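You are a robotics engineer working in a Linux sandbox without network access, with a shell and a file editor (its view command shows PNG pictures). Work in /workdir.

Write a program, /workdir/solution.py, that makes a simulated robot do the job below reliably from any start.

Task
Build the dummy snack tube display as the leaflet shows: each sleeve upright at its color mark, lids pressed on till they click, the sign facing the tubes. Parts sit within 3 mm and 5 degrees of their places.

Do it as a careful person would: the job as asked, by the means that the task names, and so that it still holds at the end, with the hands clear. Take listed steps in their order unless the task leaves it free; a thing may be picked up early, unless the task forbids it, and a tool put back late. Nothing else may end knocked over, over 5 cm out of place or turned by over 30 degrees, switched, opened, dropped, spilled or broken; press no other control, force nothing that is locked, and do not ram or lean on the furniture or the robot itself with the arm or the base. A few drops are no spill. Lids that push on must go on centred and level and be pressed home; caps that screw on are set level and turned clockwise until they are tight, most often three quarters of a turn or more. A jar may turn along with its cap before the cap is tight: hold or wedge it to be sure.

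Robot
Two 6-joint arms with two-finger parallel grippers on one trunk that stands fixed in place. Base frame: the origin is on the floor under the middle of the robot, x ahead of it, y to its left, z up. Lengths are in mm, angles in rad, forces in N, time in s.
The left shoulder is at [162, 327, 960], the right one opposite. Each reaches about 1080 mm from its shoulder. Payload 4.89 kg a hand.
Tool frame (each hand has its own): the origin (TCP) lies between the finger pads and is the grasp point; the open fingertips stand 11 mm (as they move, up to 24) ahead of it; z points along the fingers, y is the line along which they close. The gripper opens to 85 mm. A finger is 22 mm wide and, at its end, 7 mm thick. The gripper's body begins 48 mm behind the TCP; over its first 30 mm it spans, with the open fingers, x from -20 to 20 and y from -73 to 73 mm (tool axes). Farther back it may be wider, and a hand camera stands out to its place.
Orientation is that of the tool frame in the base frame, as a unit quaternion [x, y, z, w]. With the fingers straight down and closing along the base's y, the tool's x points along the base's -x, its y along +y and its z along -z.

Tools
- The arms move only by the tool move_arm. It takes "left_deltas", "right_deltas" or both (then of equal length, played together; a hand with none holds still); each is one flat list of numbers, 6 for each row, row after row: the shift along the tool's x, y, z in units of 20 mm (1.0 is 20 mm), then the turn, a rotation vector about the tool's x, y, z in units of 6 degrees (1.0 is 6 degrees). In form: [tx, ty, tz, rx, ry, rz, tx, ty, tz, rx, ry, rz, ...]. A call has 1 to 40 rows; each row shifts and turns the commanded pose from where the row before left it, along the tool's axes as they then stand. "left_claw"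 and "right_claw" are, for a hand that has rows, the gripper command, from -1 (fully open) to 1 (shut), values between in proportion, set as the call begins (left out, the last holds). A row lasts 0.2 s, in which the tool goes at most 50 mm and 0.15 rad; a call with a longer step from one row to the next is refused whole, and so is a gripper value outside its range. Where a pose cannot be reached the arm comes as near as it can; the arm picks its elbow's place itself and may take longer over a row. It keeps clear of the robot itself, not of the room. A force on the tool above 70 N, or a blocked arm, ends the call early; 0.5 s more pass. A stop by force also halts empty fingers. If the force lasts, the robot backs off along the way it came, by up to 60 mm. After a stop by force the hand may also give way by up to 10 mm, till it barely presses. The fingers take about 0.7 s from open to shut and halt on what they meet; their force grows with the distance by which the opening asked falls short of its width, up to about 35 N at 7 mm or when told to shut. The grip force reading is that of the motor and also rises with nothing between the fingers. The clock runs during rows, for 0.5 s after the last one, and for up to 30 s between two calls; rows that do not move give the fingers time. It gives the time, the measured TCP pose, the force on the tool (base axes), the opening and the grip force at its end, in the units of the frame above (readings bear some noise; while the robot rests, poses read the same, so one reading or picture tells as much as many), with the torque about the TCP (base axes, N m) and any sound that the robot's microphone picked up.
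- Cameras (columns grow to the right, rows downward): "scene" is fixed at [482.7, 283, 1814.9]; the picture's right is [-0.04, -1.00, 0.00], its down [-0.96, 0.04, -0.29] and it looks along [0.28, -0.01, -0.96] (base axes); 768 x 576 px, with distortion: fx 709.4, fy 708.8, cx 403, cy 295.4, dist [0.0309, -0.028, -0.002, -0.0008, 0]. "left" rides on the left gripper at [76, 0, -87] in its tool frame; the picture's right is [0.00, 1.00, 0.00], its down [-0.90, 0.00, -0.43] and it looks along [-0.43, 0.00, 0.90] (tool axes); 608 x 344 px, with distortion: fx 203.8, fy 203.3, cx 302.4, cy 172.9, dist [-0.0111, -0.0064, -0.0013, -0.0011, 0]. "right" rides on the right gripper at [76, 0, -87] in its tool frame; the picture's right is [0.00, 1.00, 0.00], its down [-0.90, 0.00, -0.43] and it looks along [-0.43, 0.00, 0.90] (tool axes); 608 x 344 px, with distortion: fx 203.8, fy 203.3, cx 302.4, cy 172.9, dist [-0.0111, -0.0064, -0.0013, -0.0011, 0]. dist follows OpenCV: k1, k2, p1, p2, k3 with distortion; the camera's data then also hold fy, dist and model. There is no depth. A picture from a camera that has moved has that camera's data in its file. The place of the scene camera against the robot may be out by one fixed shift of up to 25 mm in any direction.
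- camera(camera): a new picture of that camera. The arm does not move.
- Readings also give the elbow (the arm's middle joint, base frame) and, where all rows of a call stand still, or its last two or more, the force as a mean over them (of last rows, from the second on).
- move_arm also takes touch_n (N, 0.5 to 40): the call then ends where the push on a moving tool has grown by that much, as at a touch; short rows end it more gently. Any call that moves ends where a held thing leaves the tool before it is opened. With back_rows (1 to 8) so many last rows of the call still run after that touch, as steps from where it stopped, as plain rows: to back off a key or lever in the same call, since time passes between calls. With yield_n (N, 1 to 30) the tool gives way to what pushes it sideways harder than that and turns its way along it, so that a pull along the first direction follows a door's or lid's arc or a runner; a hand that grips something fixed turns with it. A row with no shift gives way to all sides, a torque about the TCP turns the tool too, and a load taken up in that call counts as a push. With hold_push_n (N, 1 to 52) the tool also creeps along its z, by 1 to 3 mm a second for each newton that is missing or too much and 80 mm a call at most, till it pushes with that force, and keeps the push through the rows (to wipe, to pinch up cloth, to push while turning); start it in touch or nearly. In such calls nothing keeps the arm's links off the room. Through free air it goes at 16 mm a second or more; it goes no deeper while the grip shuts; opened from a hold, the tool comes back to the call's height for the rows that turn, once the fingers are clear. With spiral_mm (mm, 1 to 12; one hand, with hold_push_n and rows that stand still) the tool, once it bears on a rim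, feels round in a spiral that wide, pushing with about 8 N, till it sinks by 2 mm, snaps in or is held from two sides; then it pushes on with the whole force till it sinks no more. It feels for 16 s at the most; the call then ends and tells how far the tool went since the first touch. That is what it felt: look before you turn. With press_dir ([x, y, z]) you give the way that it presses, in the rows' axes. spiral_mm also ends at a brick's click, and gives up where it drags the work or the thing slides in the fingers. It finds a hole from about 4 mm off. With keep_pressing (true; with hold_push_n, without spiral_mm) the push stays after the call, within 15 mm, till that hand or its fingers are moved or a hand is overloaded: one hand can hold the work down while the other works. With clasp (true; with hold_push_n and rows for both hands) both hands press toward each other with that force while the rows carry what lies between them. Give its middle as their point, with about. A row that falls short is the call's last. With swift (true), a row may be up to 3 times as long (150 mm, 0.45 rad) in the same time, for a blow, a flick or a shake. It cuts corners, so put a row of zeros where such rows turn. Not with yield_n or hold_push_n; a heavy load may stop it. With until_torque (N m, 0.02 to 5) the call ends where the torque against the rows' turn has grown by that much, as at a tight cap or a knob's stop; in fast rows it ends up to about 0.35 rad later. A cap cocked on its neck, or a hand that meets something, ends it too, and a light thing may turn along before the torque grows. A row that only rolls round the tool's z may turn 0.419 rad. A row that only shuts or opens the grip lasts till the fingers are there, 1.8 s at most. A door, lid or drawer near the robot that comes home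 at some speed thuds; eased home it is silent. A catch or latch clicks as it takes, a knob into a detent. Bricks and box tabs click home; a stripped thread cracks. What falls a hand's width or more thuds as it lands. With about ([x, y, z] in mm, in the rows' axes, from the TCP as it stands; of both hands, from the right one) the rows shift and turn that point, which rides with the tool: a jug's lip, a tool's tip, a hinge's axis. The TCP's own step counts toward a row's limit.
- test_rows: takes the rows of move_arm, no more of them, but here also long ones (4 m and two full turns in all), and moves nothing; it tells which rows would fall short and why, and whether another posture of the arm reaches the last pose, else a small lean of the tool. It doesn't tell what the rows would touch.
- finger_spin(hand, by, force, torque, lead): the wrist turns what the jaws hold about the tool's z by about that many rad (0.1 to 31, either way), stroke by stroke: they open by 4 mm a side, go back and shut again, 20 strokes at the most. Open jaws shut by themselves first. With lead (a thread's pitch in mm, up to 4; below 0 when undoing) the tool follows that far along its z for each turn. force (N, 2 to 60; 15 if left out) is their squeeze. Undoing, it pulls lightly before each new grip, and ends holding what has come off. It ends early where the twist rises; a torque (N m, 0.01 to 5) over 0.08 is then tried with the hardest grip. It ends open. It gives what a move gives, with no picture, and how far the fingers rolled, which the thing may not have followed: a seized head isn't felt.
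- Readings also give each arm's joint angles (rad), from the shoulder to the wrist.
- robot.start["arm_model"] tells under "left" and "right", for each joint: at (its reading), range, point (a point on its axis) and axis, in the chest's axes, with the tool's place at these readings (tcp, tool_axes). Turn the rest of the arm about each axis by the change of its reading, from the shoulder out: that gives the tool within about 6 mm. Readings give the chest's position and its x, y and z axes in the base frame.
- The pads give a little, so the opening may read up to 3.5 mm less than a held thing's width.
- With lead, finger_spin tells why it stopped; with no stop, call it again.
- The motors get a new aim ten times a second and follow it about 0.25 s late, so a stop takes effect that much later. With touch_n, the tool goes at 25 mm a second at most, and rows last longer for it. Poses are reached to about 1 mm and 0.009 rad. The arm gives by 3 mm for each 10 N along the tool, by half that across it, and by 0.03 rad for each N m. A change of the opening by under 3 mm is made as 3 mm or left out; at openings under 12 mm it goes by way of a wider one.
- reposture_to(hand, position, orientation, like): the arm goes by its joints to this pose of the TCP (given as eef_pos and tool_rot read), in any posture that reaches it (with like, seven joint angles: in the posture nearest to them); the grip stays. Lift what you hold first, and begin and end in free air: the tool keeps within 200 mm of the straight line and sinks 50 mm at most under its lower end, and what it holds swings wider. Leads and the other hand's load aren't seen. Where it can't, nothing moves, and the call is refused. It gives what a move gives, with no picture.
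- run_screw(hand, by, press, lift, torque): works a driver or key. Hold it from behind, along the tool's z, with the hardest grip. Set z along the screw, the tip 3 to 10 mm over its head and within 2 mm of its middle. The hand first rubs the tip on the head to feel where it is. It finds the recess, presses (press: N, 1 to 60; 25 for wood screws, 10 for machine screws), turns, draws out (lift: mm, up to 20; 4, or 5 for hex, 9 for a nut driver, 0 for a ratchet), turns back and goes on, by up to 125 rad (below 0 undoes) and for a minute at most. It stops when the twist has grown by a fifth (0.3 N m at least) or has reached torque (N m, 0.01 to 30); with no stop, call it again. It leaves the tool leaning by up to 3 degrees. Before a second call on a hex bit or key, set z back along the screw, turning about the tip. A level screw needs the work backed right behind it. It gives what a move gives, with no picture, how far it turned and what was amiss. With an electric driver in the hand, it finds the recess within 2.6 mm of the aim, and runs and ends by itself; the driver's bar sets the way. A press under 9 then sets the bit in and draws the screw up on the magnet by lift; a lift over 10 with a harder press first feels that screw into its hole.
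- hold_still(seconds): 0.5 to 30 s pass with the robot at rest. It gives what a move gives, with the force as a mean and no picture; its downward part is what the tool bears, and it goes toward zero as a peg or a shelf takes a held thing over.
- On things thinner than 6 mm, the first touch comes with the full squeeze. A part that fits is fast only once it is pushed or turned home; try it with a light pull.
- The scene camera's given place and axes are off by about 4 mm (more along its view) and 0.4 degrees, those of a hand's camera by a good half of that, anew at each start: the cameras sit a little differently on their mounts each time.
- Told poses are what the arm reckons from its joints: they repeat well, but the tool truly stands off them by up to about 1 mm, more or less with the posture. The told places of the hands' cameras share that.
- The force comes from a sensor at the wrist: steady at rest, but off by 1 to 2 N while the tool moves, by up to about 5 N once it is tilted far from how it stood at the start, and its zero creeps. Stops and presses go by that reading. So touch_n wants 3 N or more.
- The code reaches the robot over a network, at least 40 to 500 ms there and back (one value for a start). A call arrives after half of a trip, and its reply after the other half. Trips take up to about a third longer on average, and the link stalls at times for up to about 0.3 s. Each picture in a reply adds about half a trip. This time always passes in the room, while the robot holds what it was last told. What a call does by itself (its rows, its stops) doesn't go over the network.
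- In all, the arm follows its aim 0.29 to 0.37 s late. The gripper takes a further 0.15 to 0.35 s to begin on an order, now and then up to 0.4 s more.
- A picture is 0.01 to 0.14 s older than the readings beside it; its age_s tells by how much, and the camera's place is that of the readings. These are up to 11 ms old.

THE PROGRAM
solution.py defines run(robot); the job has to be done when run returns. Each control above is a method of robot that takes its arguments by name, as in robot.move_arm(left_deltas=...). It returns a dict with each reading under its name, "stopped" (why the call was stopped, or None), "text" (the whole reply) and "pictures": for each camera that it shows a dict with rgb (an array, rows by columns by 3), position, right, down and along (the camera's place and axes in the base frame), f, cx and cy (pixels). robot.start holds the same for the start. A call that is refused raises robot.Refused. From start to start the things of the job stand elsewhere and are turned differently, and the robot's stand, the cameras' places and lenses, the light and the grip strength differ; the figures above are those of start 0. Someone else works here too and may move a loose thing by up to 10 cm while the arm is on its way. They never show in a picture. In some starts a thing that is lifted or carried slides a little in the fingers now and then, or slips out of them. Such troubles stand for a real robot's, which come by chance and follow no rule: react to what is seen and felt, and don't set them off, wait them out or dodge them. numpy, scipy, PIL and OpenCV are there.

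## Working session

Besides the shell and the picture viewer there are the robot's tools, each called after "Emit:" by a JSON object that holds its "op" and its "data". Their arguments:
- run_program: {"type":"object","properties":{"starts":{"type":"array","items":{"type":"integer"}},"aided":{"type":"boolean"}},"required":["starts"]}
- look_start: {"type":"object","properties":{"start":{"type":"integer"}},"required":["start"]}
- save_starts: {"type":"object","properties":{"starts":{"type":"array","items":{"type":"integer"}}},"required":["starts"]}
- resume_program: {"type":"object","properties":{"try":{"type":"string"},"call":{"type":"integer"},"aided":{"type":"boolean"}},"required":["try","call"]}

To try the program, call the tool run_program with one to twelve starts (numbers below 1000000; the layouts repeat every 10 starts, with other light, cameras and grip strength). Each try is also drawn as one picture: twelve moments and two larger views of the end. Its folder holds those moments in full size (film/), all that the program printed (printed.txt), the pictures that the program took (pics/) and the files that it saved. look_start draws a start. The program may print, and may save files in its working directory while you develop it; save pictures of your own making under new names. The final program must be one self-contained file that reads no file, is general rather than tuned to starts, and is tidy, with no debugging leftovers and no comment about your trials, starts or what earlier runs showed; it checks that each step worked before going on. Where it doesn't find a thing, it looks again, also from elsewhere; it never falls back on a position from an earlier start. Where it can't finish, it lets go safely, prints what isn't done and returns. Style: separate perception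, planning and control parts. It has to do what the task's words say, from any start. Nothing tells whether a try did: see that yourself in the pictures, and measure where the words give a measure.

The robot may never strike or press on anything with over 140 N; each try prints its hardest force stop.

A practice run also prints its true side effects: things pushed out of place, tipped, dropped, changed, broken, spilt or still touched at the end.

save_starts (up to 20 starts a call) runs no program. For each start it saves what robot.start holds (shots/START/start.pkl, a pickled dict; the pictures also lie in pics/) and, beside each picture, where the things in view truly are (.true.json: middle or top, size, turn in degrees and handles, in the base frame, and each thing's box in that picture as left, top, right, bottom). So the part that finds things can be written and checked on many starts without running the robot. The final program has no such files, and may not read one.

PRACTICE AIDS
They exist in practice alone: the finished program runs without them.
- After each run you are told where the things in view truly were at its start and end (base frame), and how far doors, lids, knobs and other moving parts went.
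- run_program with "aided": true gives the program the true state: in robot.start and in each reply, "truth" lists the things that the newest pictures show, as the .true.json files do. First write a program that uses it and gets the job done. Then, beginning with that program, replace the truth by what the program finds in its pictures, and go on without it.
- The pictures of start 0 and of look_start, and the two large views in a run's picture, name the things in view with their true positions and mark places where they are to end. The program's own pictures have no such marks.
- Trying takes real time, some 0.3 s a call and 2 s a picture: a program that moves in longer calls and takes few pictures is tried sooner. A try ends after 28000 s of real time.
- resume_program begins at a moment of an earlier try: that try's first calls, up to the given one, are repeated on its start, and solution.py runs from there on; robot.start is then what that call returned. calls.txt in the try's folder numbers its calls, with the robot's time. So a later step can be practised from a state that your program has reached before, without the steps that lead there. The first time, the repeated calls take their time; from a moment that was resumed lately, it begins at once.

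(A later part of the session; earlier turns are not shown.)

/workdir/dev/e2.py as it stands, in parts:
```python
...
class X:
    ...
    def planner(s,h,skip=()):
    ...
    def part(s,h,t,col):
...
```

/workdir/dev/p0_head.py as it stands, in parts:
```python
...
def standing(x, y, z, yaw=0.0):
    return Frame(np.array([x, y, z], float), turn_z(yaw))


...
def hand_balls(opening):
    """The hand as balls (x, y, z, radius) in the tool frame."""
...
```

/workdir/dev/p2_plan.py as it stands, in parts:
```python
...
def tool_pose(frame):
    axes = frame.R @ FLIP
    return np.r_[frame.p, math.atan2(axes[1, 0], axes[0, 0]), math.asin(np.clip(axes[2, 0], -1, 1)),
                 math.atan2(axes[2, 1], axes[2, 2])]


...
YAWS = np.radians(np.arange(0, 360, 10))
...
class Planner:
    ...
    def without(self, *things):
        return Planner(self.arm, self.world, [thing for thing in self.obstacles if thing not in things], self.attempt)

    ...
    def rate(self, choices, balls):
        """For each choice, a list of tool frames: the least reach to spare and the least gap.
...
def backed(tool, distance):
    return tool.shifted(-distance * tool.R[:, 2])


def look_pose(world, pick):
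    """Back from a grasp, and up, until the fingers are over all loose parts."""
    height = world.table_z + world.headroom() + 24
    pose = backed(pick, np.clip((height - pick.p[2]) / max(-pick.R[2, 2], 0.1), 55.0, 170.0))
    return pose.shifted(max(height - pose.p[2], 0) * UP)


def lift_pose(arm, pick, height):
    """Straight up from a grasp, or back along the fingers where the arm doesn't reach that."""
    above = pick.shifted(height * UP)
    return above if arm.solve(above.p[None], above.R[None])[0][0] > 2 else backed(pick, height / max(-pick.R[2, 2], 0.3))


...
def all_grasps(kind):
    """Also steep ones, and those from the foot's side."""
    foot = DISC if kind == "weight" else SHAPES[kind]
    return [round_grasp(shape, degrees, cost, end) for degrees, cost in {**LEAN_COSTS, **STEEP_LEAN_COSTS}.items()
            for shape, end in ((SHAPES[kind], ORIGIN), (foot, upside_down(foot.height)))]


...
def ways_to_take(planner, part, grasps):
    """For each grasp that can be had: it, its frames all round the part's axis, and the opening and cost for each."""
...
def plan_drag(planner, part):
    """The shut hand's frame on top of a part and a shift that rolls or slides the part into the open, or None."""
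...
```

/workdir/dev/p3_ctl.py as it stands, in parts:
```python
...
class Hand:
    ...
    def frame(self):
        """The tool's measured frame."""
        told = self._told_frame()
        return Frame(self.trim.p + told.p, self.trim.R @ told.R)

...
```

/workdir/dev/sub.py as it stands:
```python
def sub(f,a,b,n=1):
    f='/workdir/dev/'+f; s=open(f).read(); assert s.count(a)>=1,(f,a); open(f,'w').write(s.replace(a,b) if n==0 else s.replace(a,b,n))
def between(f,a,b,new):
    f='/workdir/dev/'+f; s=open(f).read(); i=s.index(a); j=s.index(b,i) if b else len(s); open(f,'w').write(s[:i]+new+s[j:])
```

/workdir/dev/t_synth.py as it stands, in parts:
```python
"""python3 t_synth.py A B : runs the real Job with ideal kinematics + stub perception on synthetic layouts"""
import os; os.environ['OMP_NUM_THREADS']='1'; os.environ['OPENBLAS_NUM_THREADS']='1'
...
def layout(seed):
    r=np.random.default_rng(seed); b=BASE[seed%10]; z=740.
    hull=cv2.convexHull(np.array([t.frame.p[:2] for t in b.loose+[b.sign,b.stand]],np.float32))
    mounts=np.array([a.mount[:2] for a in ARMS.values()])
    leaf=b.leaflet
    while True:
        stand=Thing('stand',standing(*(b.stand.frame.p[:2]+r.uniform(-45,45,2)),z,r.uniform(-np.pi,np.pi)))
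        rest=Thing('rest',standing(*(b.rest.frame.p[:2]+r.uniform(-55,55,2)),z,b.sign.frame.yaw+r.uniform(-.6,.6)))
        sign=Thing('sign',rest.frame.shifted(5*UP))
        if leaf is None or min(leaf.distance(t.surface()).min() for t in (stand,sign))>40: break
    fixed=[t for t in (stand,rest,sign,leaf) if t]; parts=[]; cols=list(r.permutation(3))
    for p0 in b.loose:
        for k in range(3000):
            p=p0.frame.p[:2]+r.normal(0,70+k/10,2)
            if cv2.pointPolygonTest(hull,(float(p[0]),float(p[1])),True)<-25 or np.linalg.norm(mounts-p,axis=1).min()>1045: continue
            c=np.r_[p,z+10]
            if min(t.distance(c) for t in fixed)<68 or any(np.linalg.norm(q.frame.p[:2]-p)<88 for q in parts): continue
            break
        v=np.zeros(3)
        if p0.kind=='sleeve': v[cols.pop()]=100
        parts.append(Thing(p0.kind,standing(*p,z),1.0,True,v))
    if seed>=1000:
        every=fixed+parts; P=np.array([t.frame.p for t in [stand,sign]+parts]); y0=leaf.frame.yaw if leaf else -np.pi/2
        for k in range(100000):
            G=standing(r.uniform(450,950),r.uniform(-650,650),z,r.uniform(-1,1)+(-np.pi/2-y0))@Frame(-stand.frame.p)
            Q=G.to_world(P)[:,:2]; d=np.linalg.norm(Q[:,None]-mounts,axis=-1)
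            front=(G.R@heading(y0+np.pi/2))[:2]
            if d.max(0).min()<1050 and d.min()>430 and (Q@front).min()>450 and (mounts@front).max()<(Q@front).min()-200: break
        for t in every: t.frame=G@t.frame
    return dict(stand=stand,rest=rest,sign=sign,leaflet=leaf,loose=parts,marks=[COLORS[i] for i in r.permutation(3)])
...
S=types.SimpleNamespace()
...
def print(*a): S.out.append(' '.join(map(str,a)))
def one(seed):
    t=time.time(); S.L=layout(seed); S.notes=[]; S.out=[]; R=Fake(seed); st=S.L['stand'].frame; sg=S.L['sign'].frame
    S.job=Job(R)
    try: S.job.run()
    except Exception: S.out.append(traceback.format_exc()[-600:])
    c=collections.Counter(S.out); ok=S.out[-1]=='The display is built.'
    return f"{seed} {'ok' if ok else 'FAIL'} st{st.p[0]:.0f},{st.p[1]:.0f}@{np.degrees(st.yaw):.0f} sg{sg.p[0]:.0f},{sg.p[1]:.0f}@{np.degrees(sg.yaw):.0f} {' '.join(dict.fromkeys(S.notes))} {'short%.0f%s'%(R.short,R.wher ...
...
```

View /workdir/tmp/m.png

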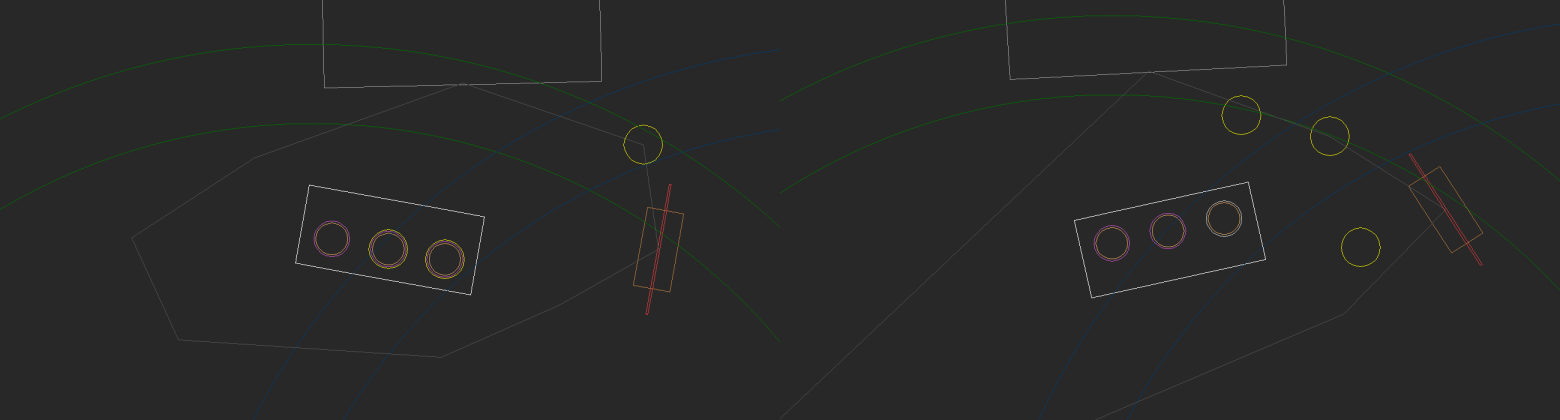

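```bash
cd /workdir/dev; python3 - <<'E'
from sub import *
sub('t_synth.py','''            break
        v=np.zeros(3)''','''            break
        else: return layout(seed+1000000 if seed>=1000 else seed+500)
        v=np.zeros(3)''')
E
cat > t_tmp.py <<'E'
from t_synth import *
import t_synth as T
T.ATTEMPTS=1
one(149); j=S.job; w=j.world; part=w.loose[0]; j.attempt=0
for hand in (j.hand,j.helper):
    P=j.planner(hand).without(part); arm=hand.arm
    for g in all_grasps('lid')[::2]:
        best=[]
        for yaw in YAWS:
            pick=part.frame@standing(0,0,0,yaw)@g.frame
            ch=[pick,backed(pick,20),backed(pick,45),look_pose(w,pick),lift_pose(arm,pick,20)]
            sp,gp=P.rate([[c] for c in ch],hand_balls(69))
            if sp.min()>1: best.append((gp.min(),np.degrees(yaw).round(),gp.round()))
        if best: builtins.print(hand.name,np.degrees(tool_pose(g.frame)[4]).round(),len(best),max(best,key=lambda b:b[0])[1:])
    builtins.print(len(list(ways_to_take(j.planner(hand),part,all_grasps('lid')))), plan_drag(j.planner(hand),part) is not None)
E
python3 t_tmp.py; sleep 400;  wc -l ../tmp/synth1.txt; grep -E "FAIL|x[0-9]|short" ../tmp/synth1.txt | cut -c1-220 | tail -n +5
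```

```text
left -28.0 1 (np.float64(140.0), array([ 2.,  3.,  9., 25.,  2.]))
left 28.0 3 (np.float64(320.0), array([ 2.,  3.,  9., 25.,  2.]))
left -35.0 5 (np.float64(120.0), array([ 2., 14., 33., 45., 18.]))
left 35.0 7 (np.float64(300.0), array([ 2., 14., 33., 45., 18.]))
left -42.0 6 (np.float64(110.0), array([-12.,  -1.,  17.,  45.,   5.]))
left 42.0 8 (np.float64(340.0), array([-9., -9., -6.,  4., -9.]))
left -50.0 7 (np.float64(170.0), array([-17., -17., -12., -12., -15.]))
left 50.0 9 (np.float64(340.0), array([-9., -9., -5., 11., -9.]))
left -58.0 6 (np.float64(190.0), array([-55., -47., -40., -17., -55.]))
left 58.0 9 (np.float64(340.0), array([-19.,  -8.,  -3.,  15.,  -9.]))
left -65.0 4 (np.float64(180.0), array([-58., -61., -49., -34., -58.]))
left 65.0 7 (np.float64(340.0), array([-35., -27., -23.,  18., -19.]))
left -72.0 3 (np.float64(180.0), array([-67., -60., -52., -21., -60.]))
left 72.0 7 (np.float64(0.0), array([-67., -60., -52., -21., -60.]))
left 80.0 5 (np.float64(310.0), array([-105., -102.,  -97.,    4.,  -85.]))
0 False
right -12.0 7 (np.float64(240.0), array([-5., -3., -1., 12., -5.]))
right 12.0 9 (np.float64(60.0), array([-4., -2., -1., 12.,  1.]))
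right -20.0 11 (np.float64(140.0), array([ 0.,  2.,  3., 14.,  3.]))
right 20.0 13 (np.float64(320.0), array([ 0.,  2.,  3., 14.,  3.]))
right -28.0 12 (np.float64(140.0), array([-7., -0.,  9., 25.,  2.]))
right 28.0 14 (np.float64(320.0), array([-7., -0.,  9., 25.,  2.]))
right -35.0 13 (np.float64(270.0), array([-7., -7., -4., 27., -7.]))
right 35.0 15 (np.float64(90.0), array([-7., -7., -4., 27., -7.]))
right -42.0 13 (np.float64(270.0), array([-6., -5.,  3., 45., -6.]))
right 42.0 15 (np.float64(90.0), array([-6., -5.,  3., 45., -6.]))
right -50.0 13 (np.float64(270.0), array([-7., -4., 11., 45., -7.]))
right 50.0 15 (np.float64(90.0), array([-7., -4., 11., 45., -7.]))
right -58.0 11 (np.float64(270.0), array([-5.,  3., 14., 45., 12.]))
right 58.0 14 (np.float64(50.0), array([-19., -13., -11.,  45., -15.]))
right -65.0 6 (np.float64(230.0), array([-26., -17.,  -9.,  45., -12.]))
right 65.0 9 (np.float64(30.0), array([-35., -27., -16.,  13., -23.]))
right -72.0 4 (np.float64(230.0), array([-62., -56., -48.,  45., -42.]))
right 72.0 8 (np.float64(50.0), array([-62., -56., -48.,  45., -42.]))
right -80.0 1 (np.float64(160.0), array([-105., -101.,  -97.,    8.,  -85.]))
right 80.0 7 (np.float64(340.0), array([-105., -101.,  -97.,    8.,  -85.]))
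0 True
263 ../tmp/synth1.txt
270 FAIL st799,323@-6 sg803,-146@175 l8 r3  22s adding a sleeve: the sleeve can't be taken x1; examining a part: its place can't be seen x1; finding all things: not all things are found x10; Not done: sleeve 2, lid 1, li
```

```bash
cd /workdir/dev; ls; wc -l p*.py; echo; wc -l tmp/synth1.txt; grep -E "FAIL|x[0-9]|short" tmp/synth1.txt | cut -c1-260; ps aux | grep t_synth | head
```

```text
build.sh
dbg.py
e1.py
e2.py
e3.py
good_043.txt
lib.py
lib0.py
lint.py
logs.py
m1.py
mk_held.py
mk_locs.py
mk_sg.py
mont.py
old
p0_head.py
p1_see.py
p1_world.py
p2_plan.py
p3_ctl.py
p4_job.py
resume.py
sg.sh
show.sh
sub.py
sumry.sh
t2.py
t3.py
t_bore.py
t_cal.py
t_cal2.py
t_case.py
t_dims.py
t_fall.py
t_find.py
t_grip.py
t_hand.py
t_held.py
t_kin.py
t_lay.py
t_loc.py
t_locs.py
t_pdims.py
t_pink.py
t_plan.py
t_sg.py
t_srv.py
t_syn1.py
t_synth.py
t_tmp.py
x_dent.py
x_fault.py
x_sign.py
x_signonly.py
   262 p0_head.py
   490 p1_see.py
   531 p1_world.py
   691 p2_plan.py
   160 p3_ctl.py
   612 p4_job.py
  2746 total

agent    14282  0.0  0.0   4320  2672 ?        S    11:03   0:00 grep t_synthwc: tmp/synth1.txt: No such file or directory
grep: tmp/synth1.txt: No such file or directory
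```

```bash
cd /workdir/dev; cat p0_head.py
```

```text
"""Builds the snack tube display: weights, cores, sleeves, lids, then the sign.

The file has five parts: the model of the things, perception, planning, control and the job.
Lengths are in mm, angles in rad, forces in N, places in the robot's base frame.
"""
import collections
import itertools
import math
from dataclasses import dataclass, field, replace
from functools import cached_property, partial

import cv2
import numpy as np
from scipy.sparse.csgraph import dijkstra
from scipy.spatial.distance import cdist
from scipy.spatial.transform import Rotation

# ======================================================================================
# The things
# ======================================================================================

UP = np.array([0.0, 0.0, 1.0])
NOMINAL_TABLE_Z = 740.0
COLORS = ("green", "pink", "blue")

# The stand's x runs along it and its y from the marks to the slot. The sign is printed on its -y face.
BOXES = {"stand": (270.0, 120.0, 23.0), "sign": (200.0, 3.0, 180.0), "rest": (120.0, 56.0, 21.0),
         "leaflet": (420.0, 4.0, 297.0)}
STAND_HALF, STAND_HEIGHT = (135.0, 60.0), 23.0
POCKET_X, POCKET_Y, POCKET_DEPTH = (-87.0, 0.0, 87.0), -14.0, 5.0
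MARK_HALF, MARK_Y = (26.0, 6.5), -53.5
SLOT_HALF, SLOT_Y, SLOT_DEPTH = (101.0, 1.9), 46.05, 17.0
SIGN_HALF, SIGN_HEIGHT, SIGN_STRIPE = 100.0, 180.0, 6.0
REST_HALF, REST_HEIGHT, REST_FLOOR = (60.0, 28.0), 21.0, 5.0
LEAFLET_LEAN = math.radians(30)

DISC_HEIGHT, KNOB_RADIUS, KNOB_TOP_RADIUS = 9.5, 11.0, 9.4
CORE_TOP_RADIUS, CORE_TAPER, CORE_BORE = 21.8, 2.5, 11.5
SLEEVE_BORE, SLEEVE_BAND = 24.3, 6.5


@dataclass(frozen=True)
class Shape:
    """A round part: its size, where and how hard it is gripped, and how it joins the display."""
    radius: float
    height: float
    grip_width: float
    tip_height: float       # of the fingertips over the part's foot
    squeeze: float          # how far the opening asked falls short of the width
    seat: float             # of its foot over the pocket's floor, once it is home
    entry: float            # the same, where it first meets what it goes on


SHAPES = {
    "weight": Shape(27.0, 29.0, 22.0, 12.0, 22.0, 0.0, POCKET_DEPTH),
    "core": Shape(24.0, 82.5, 48.0, 52.0, 20.0, DISC_HEIGHT, 29.0),
    "sleeve": Shape(27.0, 86.0, 54.0, 56.0, 4.0, DISC_HEIGHT, DISC_HEIGHT + 82.5),
    "lid": Shape(29.35, 14.5, 59.0, 2.0, 7.0, DISC_HEIGHT + 74.0, DISC_HEIGHT + 86.0),
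}
DISC = Shape(27.0, DISC_HEIGHT, 54.0, -3.0, 20.0, 0.0, 0.0)      # by which an overturned weight is gripped
FALLEN_TILTS = {"weight": (2.27, np.pi), "core": (np.pi / 2,), "sleeve": (np.pi / 2,), "lid": ()}


def wrap(angle):
    return (angle + np.pi) % (2 * np.pi) - np.pi


def unit(v):
    return v / np.maximum(np.linalg.norm(v, axis=-1, keepdims=True), 1e-9)


def heading(angle):
    return np.array([math.cos(angle), math.sin(angle), 0.0])


def turn_z(angle):
    c, s = math.cos(angle), math.sin(angle)
    return np.array([[c, -s, 0.0], [s, c, 0.0], [0.0, 0.0, 1.0]])


def turn(vector):
    return Rotation.from_rotvec(vector).as_matrix()


@dataclass(frozen=True, eq=False)
class Frame:
    """A place and its axes (the columns of R)."""
    p: np.ndarray
    R: np.ndarray = field(default_factory=lambda: np.eye(3))

    def __matmul__(self, other):
        axes = self.R @ other.R     # squared up, as rounding errors would grow from fit to fit
        return Frame(self.p + self.R @ other.p, 1.5 * axes - 0.5 * axes @ axes.T @ axes)

    def inverse(self):
        return Frame(-self.R.T @ self.p, self.R.T)

    def to_world(self, points):
        return np.asarray(points, float) @ self.R.T + self.p

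    def to_local(self, points):
        return (np.asarray(points, float) - self.p) @ self.R

    def shifted(self, by):
        return Frame(self.p + by, self.R)

    def turned(self, vector, about):
        """Turned by a rotation vector in the base's axes about a point."""
        spin = turn(vector)
        return Frame(about + spin @ (self.p - about), spin @ self.R)

    def carry(self, balls):
        """Balls (x, y, z, radius) given in this frame, in the base's."""
        return np.c_[self.to_world(balls[:, :3]), balls[:, 3]]

    @property
    def yaw(self):
        return math.atan2(self.R[1, 0], self.R[0, 0])

    @property
    def tilt(self):
        return math.acos(np.clip(self.R[2, 2], -1, 1))


ORIGIN = Frame(np.zeros(3))


def angle_between(a, b):
    return Rotation.from_matrix(a.R.T @ b.R).magnitude()


def standing(x, y, z, yaw=0.0):
    return Frame(np.array([x, y, z], float), turn_z(yaw))


def upside_down(height):
    """The frame of a thing of this height, turned over in its place, in its own."""
    return Frame(height * UP, np.diag([1.0, -1.0, -1.0]))


def axes_along(directions):
    """Axes with these z and a level x."""
    z = unit(directions)
    x = unit(np.cross(z, UP) + [1e-7, 0, 0])
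    return np.stack([x, np.cross(z, x), z], -1)


def grid(*axes):
    return np.stack(np.meshgrid(*axes, indexing="ij"), -1).reshape(-1, len(axes)).astype(float)


# In the tool frame: the hand's camera and the middle of the shut pads.
HAND_CAMERA = Frame(np.array([75.7, 0.0, -87.0]), turn([0, -0.4453, 0]) @ turn_z(np.pi / 2))
PAD = np.array([0.0, 0.0, 9.0])


def fingertip_reach(opening):
    """How far the fingertips stand ahead of the TCP; they swing on a parallel linkage."""
    return math.sqrt(57.5 ** 2 - (opening / 2 - 5.7) ** 2) - 33.0


def between_pads(grip):
    """The sign's frame in the tool's, once the fingers have pressed it flat between them."""
    normal = grip.R[:, 1]
    flat = turn(np.cross(normal, [0, np.sign(normal[1]), 0])) @ grip.R
    return Frame(PAD - flat @ (grip.to_local(PAD) * [1, 0, 1]), flat)


def hand_balls(opening):
    """The hand as balls (x, y, z, radius) in the tool frame."""
    half, tip = opening / 2, fingertip_reach(opening)
    balls = []
    for side in (-1, 1):
        for x in (-7.0, 0.0, 7.0):
            balls += [(x, side * (half + 3.7), tip - back, 4.0) for back in (4, 11, 18, 26)]
        balls += [(x, side * (half + 7.5), tip - 16, 4.5) for x in (-6.0, 6.0)]
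        for x in (-6.0, 6.0):
            balls += [(x, side * (half + 8), tip - 27, 7.5), (x, side * (half + 10), tip - 40, 9.5),
                      (x, side * (half + 22), tip - 51, 9.5)]
        for share in (0.3, 0.65, 1.0):
            z = (tip - 51) * (1 - share) - 84 * share
            balls += [(x, side * ((half + 22) * (1 - share) + 52 * share), z, 12.0) for x in (-8.0, 8.0)]
        balls += [(x, side * (half + 7), tip - 45, 7.5) for x in (-12.0, 12.0)]
        balls += [(x, side * (half / 2 + 10), (tip - 105) / 2, 9.0) for x in (-11.0, 11.0)]
        balls += [(x, side * 10, -62.0, 13.0) for x in (-8.0, 8.0)] + [(0.0, side * 22, -82.0, 22.0)]
    balls += [(0.0, 0.0, -105.0, 41.0), (0.0, 0.0, -140.0, 46.0)]
    balls += [(82.0, 0.0, -97.0, 22.0), (55.0, 0.0, -112.0, 12.0)]
    balls += [(-48.0, y, z, 22.0) for y in (-15.0, 15.0) for z in (-112.0, -132.0)]
    return np.array(balls)


@dataclass(eq=False)
class Thing:
    """Something on the table. Its frame's origin is the middle of its foot."""
    kind: str
    frame: Frame
    error: float = 30.0     # how well its place is known
    sure: bool = True       # false while it may have been moved or have fallen
    votes: np.ndarray = field(default_factory=lambda: np.zeros(len(COLORS)))

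    @property
    def color(self):
        """A sleeve's colour, once enough of its side has been seen."""
        return COLORS[self.votes.argmax()] if self.votes.max() > 5 + 0.7 * self.votes.sum() else None

    @property
    def upright(self):
        return self.frame.tilt < 0.1

    @property
    def half(self):
        """Half of its size along its own axes."""
        if self.kind in SHAPES:
            shape = SHAPES[self.kind]
            return np.array([shape.radius, shape.radius, shape.height / 2])
        return np.array(BOXES[self.kind]) / 2

    @property
    def centre(self):
        return self.frame.to_world(self.half[2] * UP)

    def surface(self):
        """Points that span its hull."""
        if self.kind in SHAPES:
            angles = np.arange(20) * np.pi / 10
            ring = np.stack([np.cos(angles), np.sin(angles), 0 * angles], 1)
            levels = [(self.half[0], 0.0), (self.half[0], 2 * self.half[2])]
            if self.kind == "weight":
                levels[1:] = [(self.half[0], DISC_HEIGHT), (KNOB_RADIUS, 2 * self.half[2])]
            return self.frame.to_world(np.vstack([radius * ring + z * UP for radius, z in levels]))
        shares = np.linspace(-1, 1, 7)
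        return self.frame.to_world(grid(shares, (-1, 1), shares + 1) * self.half)

    def distance(self, points):
        """How far points lie outside of it."""
        local = self.frame.to_local(points)
        if self.kind not in SHAPES:
            gaps = [np.abs(local - self.half[2] * UP) - self.half]
        else:
            across, pieces = np.hypot(local[..., 0], local[..., 1]), [(self.half[0], self.half[2])]
            if self.kind == "weight":
                pieces = [(self.half[0], DISC_HEIGHT / 2), (KNOB_RADIUS, self.half[2])]
            gaps = [np.stack([across - radius, np.abs(local[..., 2] - half) - half], -1) for radius, half in pieces]
        return np.minimum.reduce([np.linalg.norm(np.maximum(gap, 0), axis=-1) + np.minimum(gap.max(-1), 0)
                                  for gap in gaps])


def resting(kind, place, yaw=0.0, tilt=0.0):
    """The frame of a thing that rests with its middle over a place, its top tilted toward its +y."""
    thing = Thing(kind, Frame(np.zeros(3), turn_z(yaw) @ turn([-tilt, 0, 0])))
    return thing.frame.shifted(place - np.r_[thing.centre[:2], thing.surface()[:, 2].min()])


def leaning(kind, stand):
    """The frames in which a round part may rest on the table and lean on one of the stand's sides."""
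    wall = grid([0], np.arange(-70, 70), np.linspace(0, STAND_HEIGHT, 12))
    for tilt in np.radians(np.arange(-165, 166, 10)):
        part = Thing(kind, resting(kind, np.zeros(3), 0.0, tilt))
        touch = wall[part.distance(wall) < 0.5, 1].min()
        for quarter, (along, across) in enumerate([STAND_HALF, STAND_HALF[::-1]] * 2):
            side = stand.frame @ standing(0, 0, 0, quarter * np.pi / 2)
            yield from (side @ part.frame.shifted((x, across - touch, 0)) for x in np.arange(-along, along + 1, 5))
```

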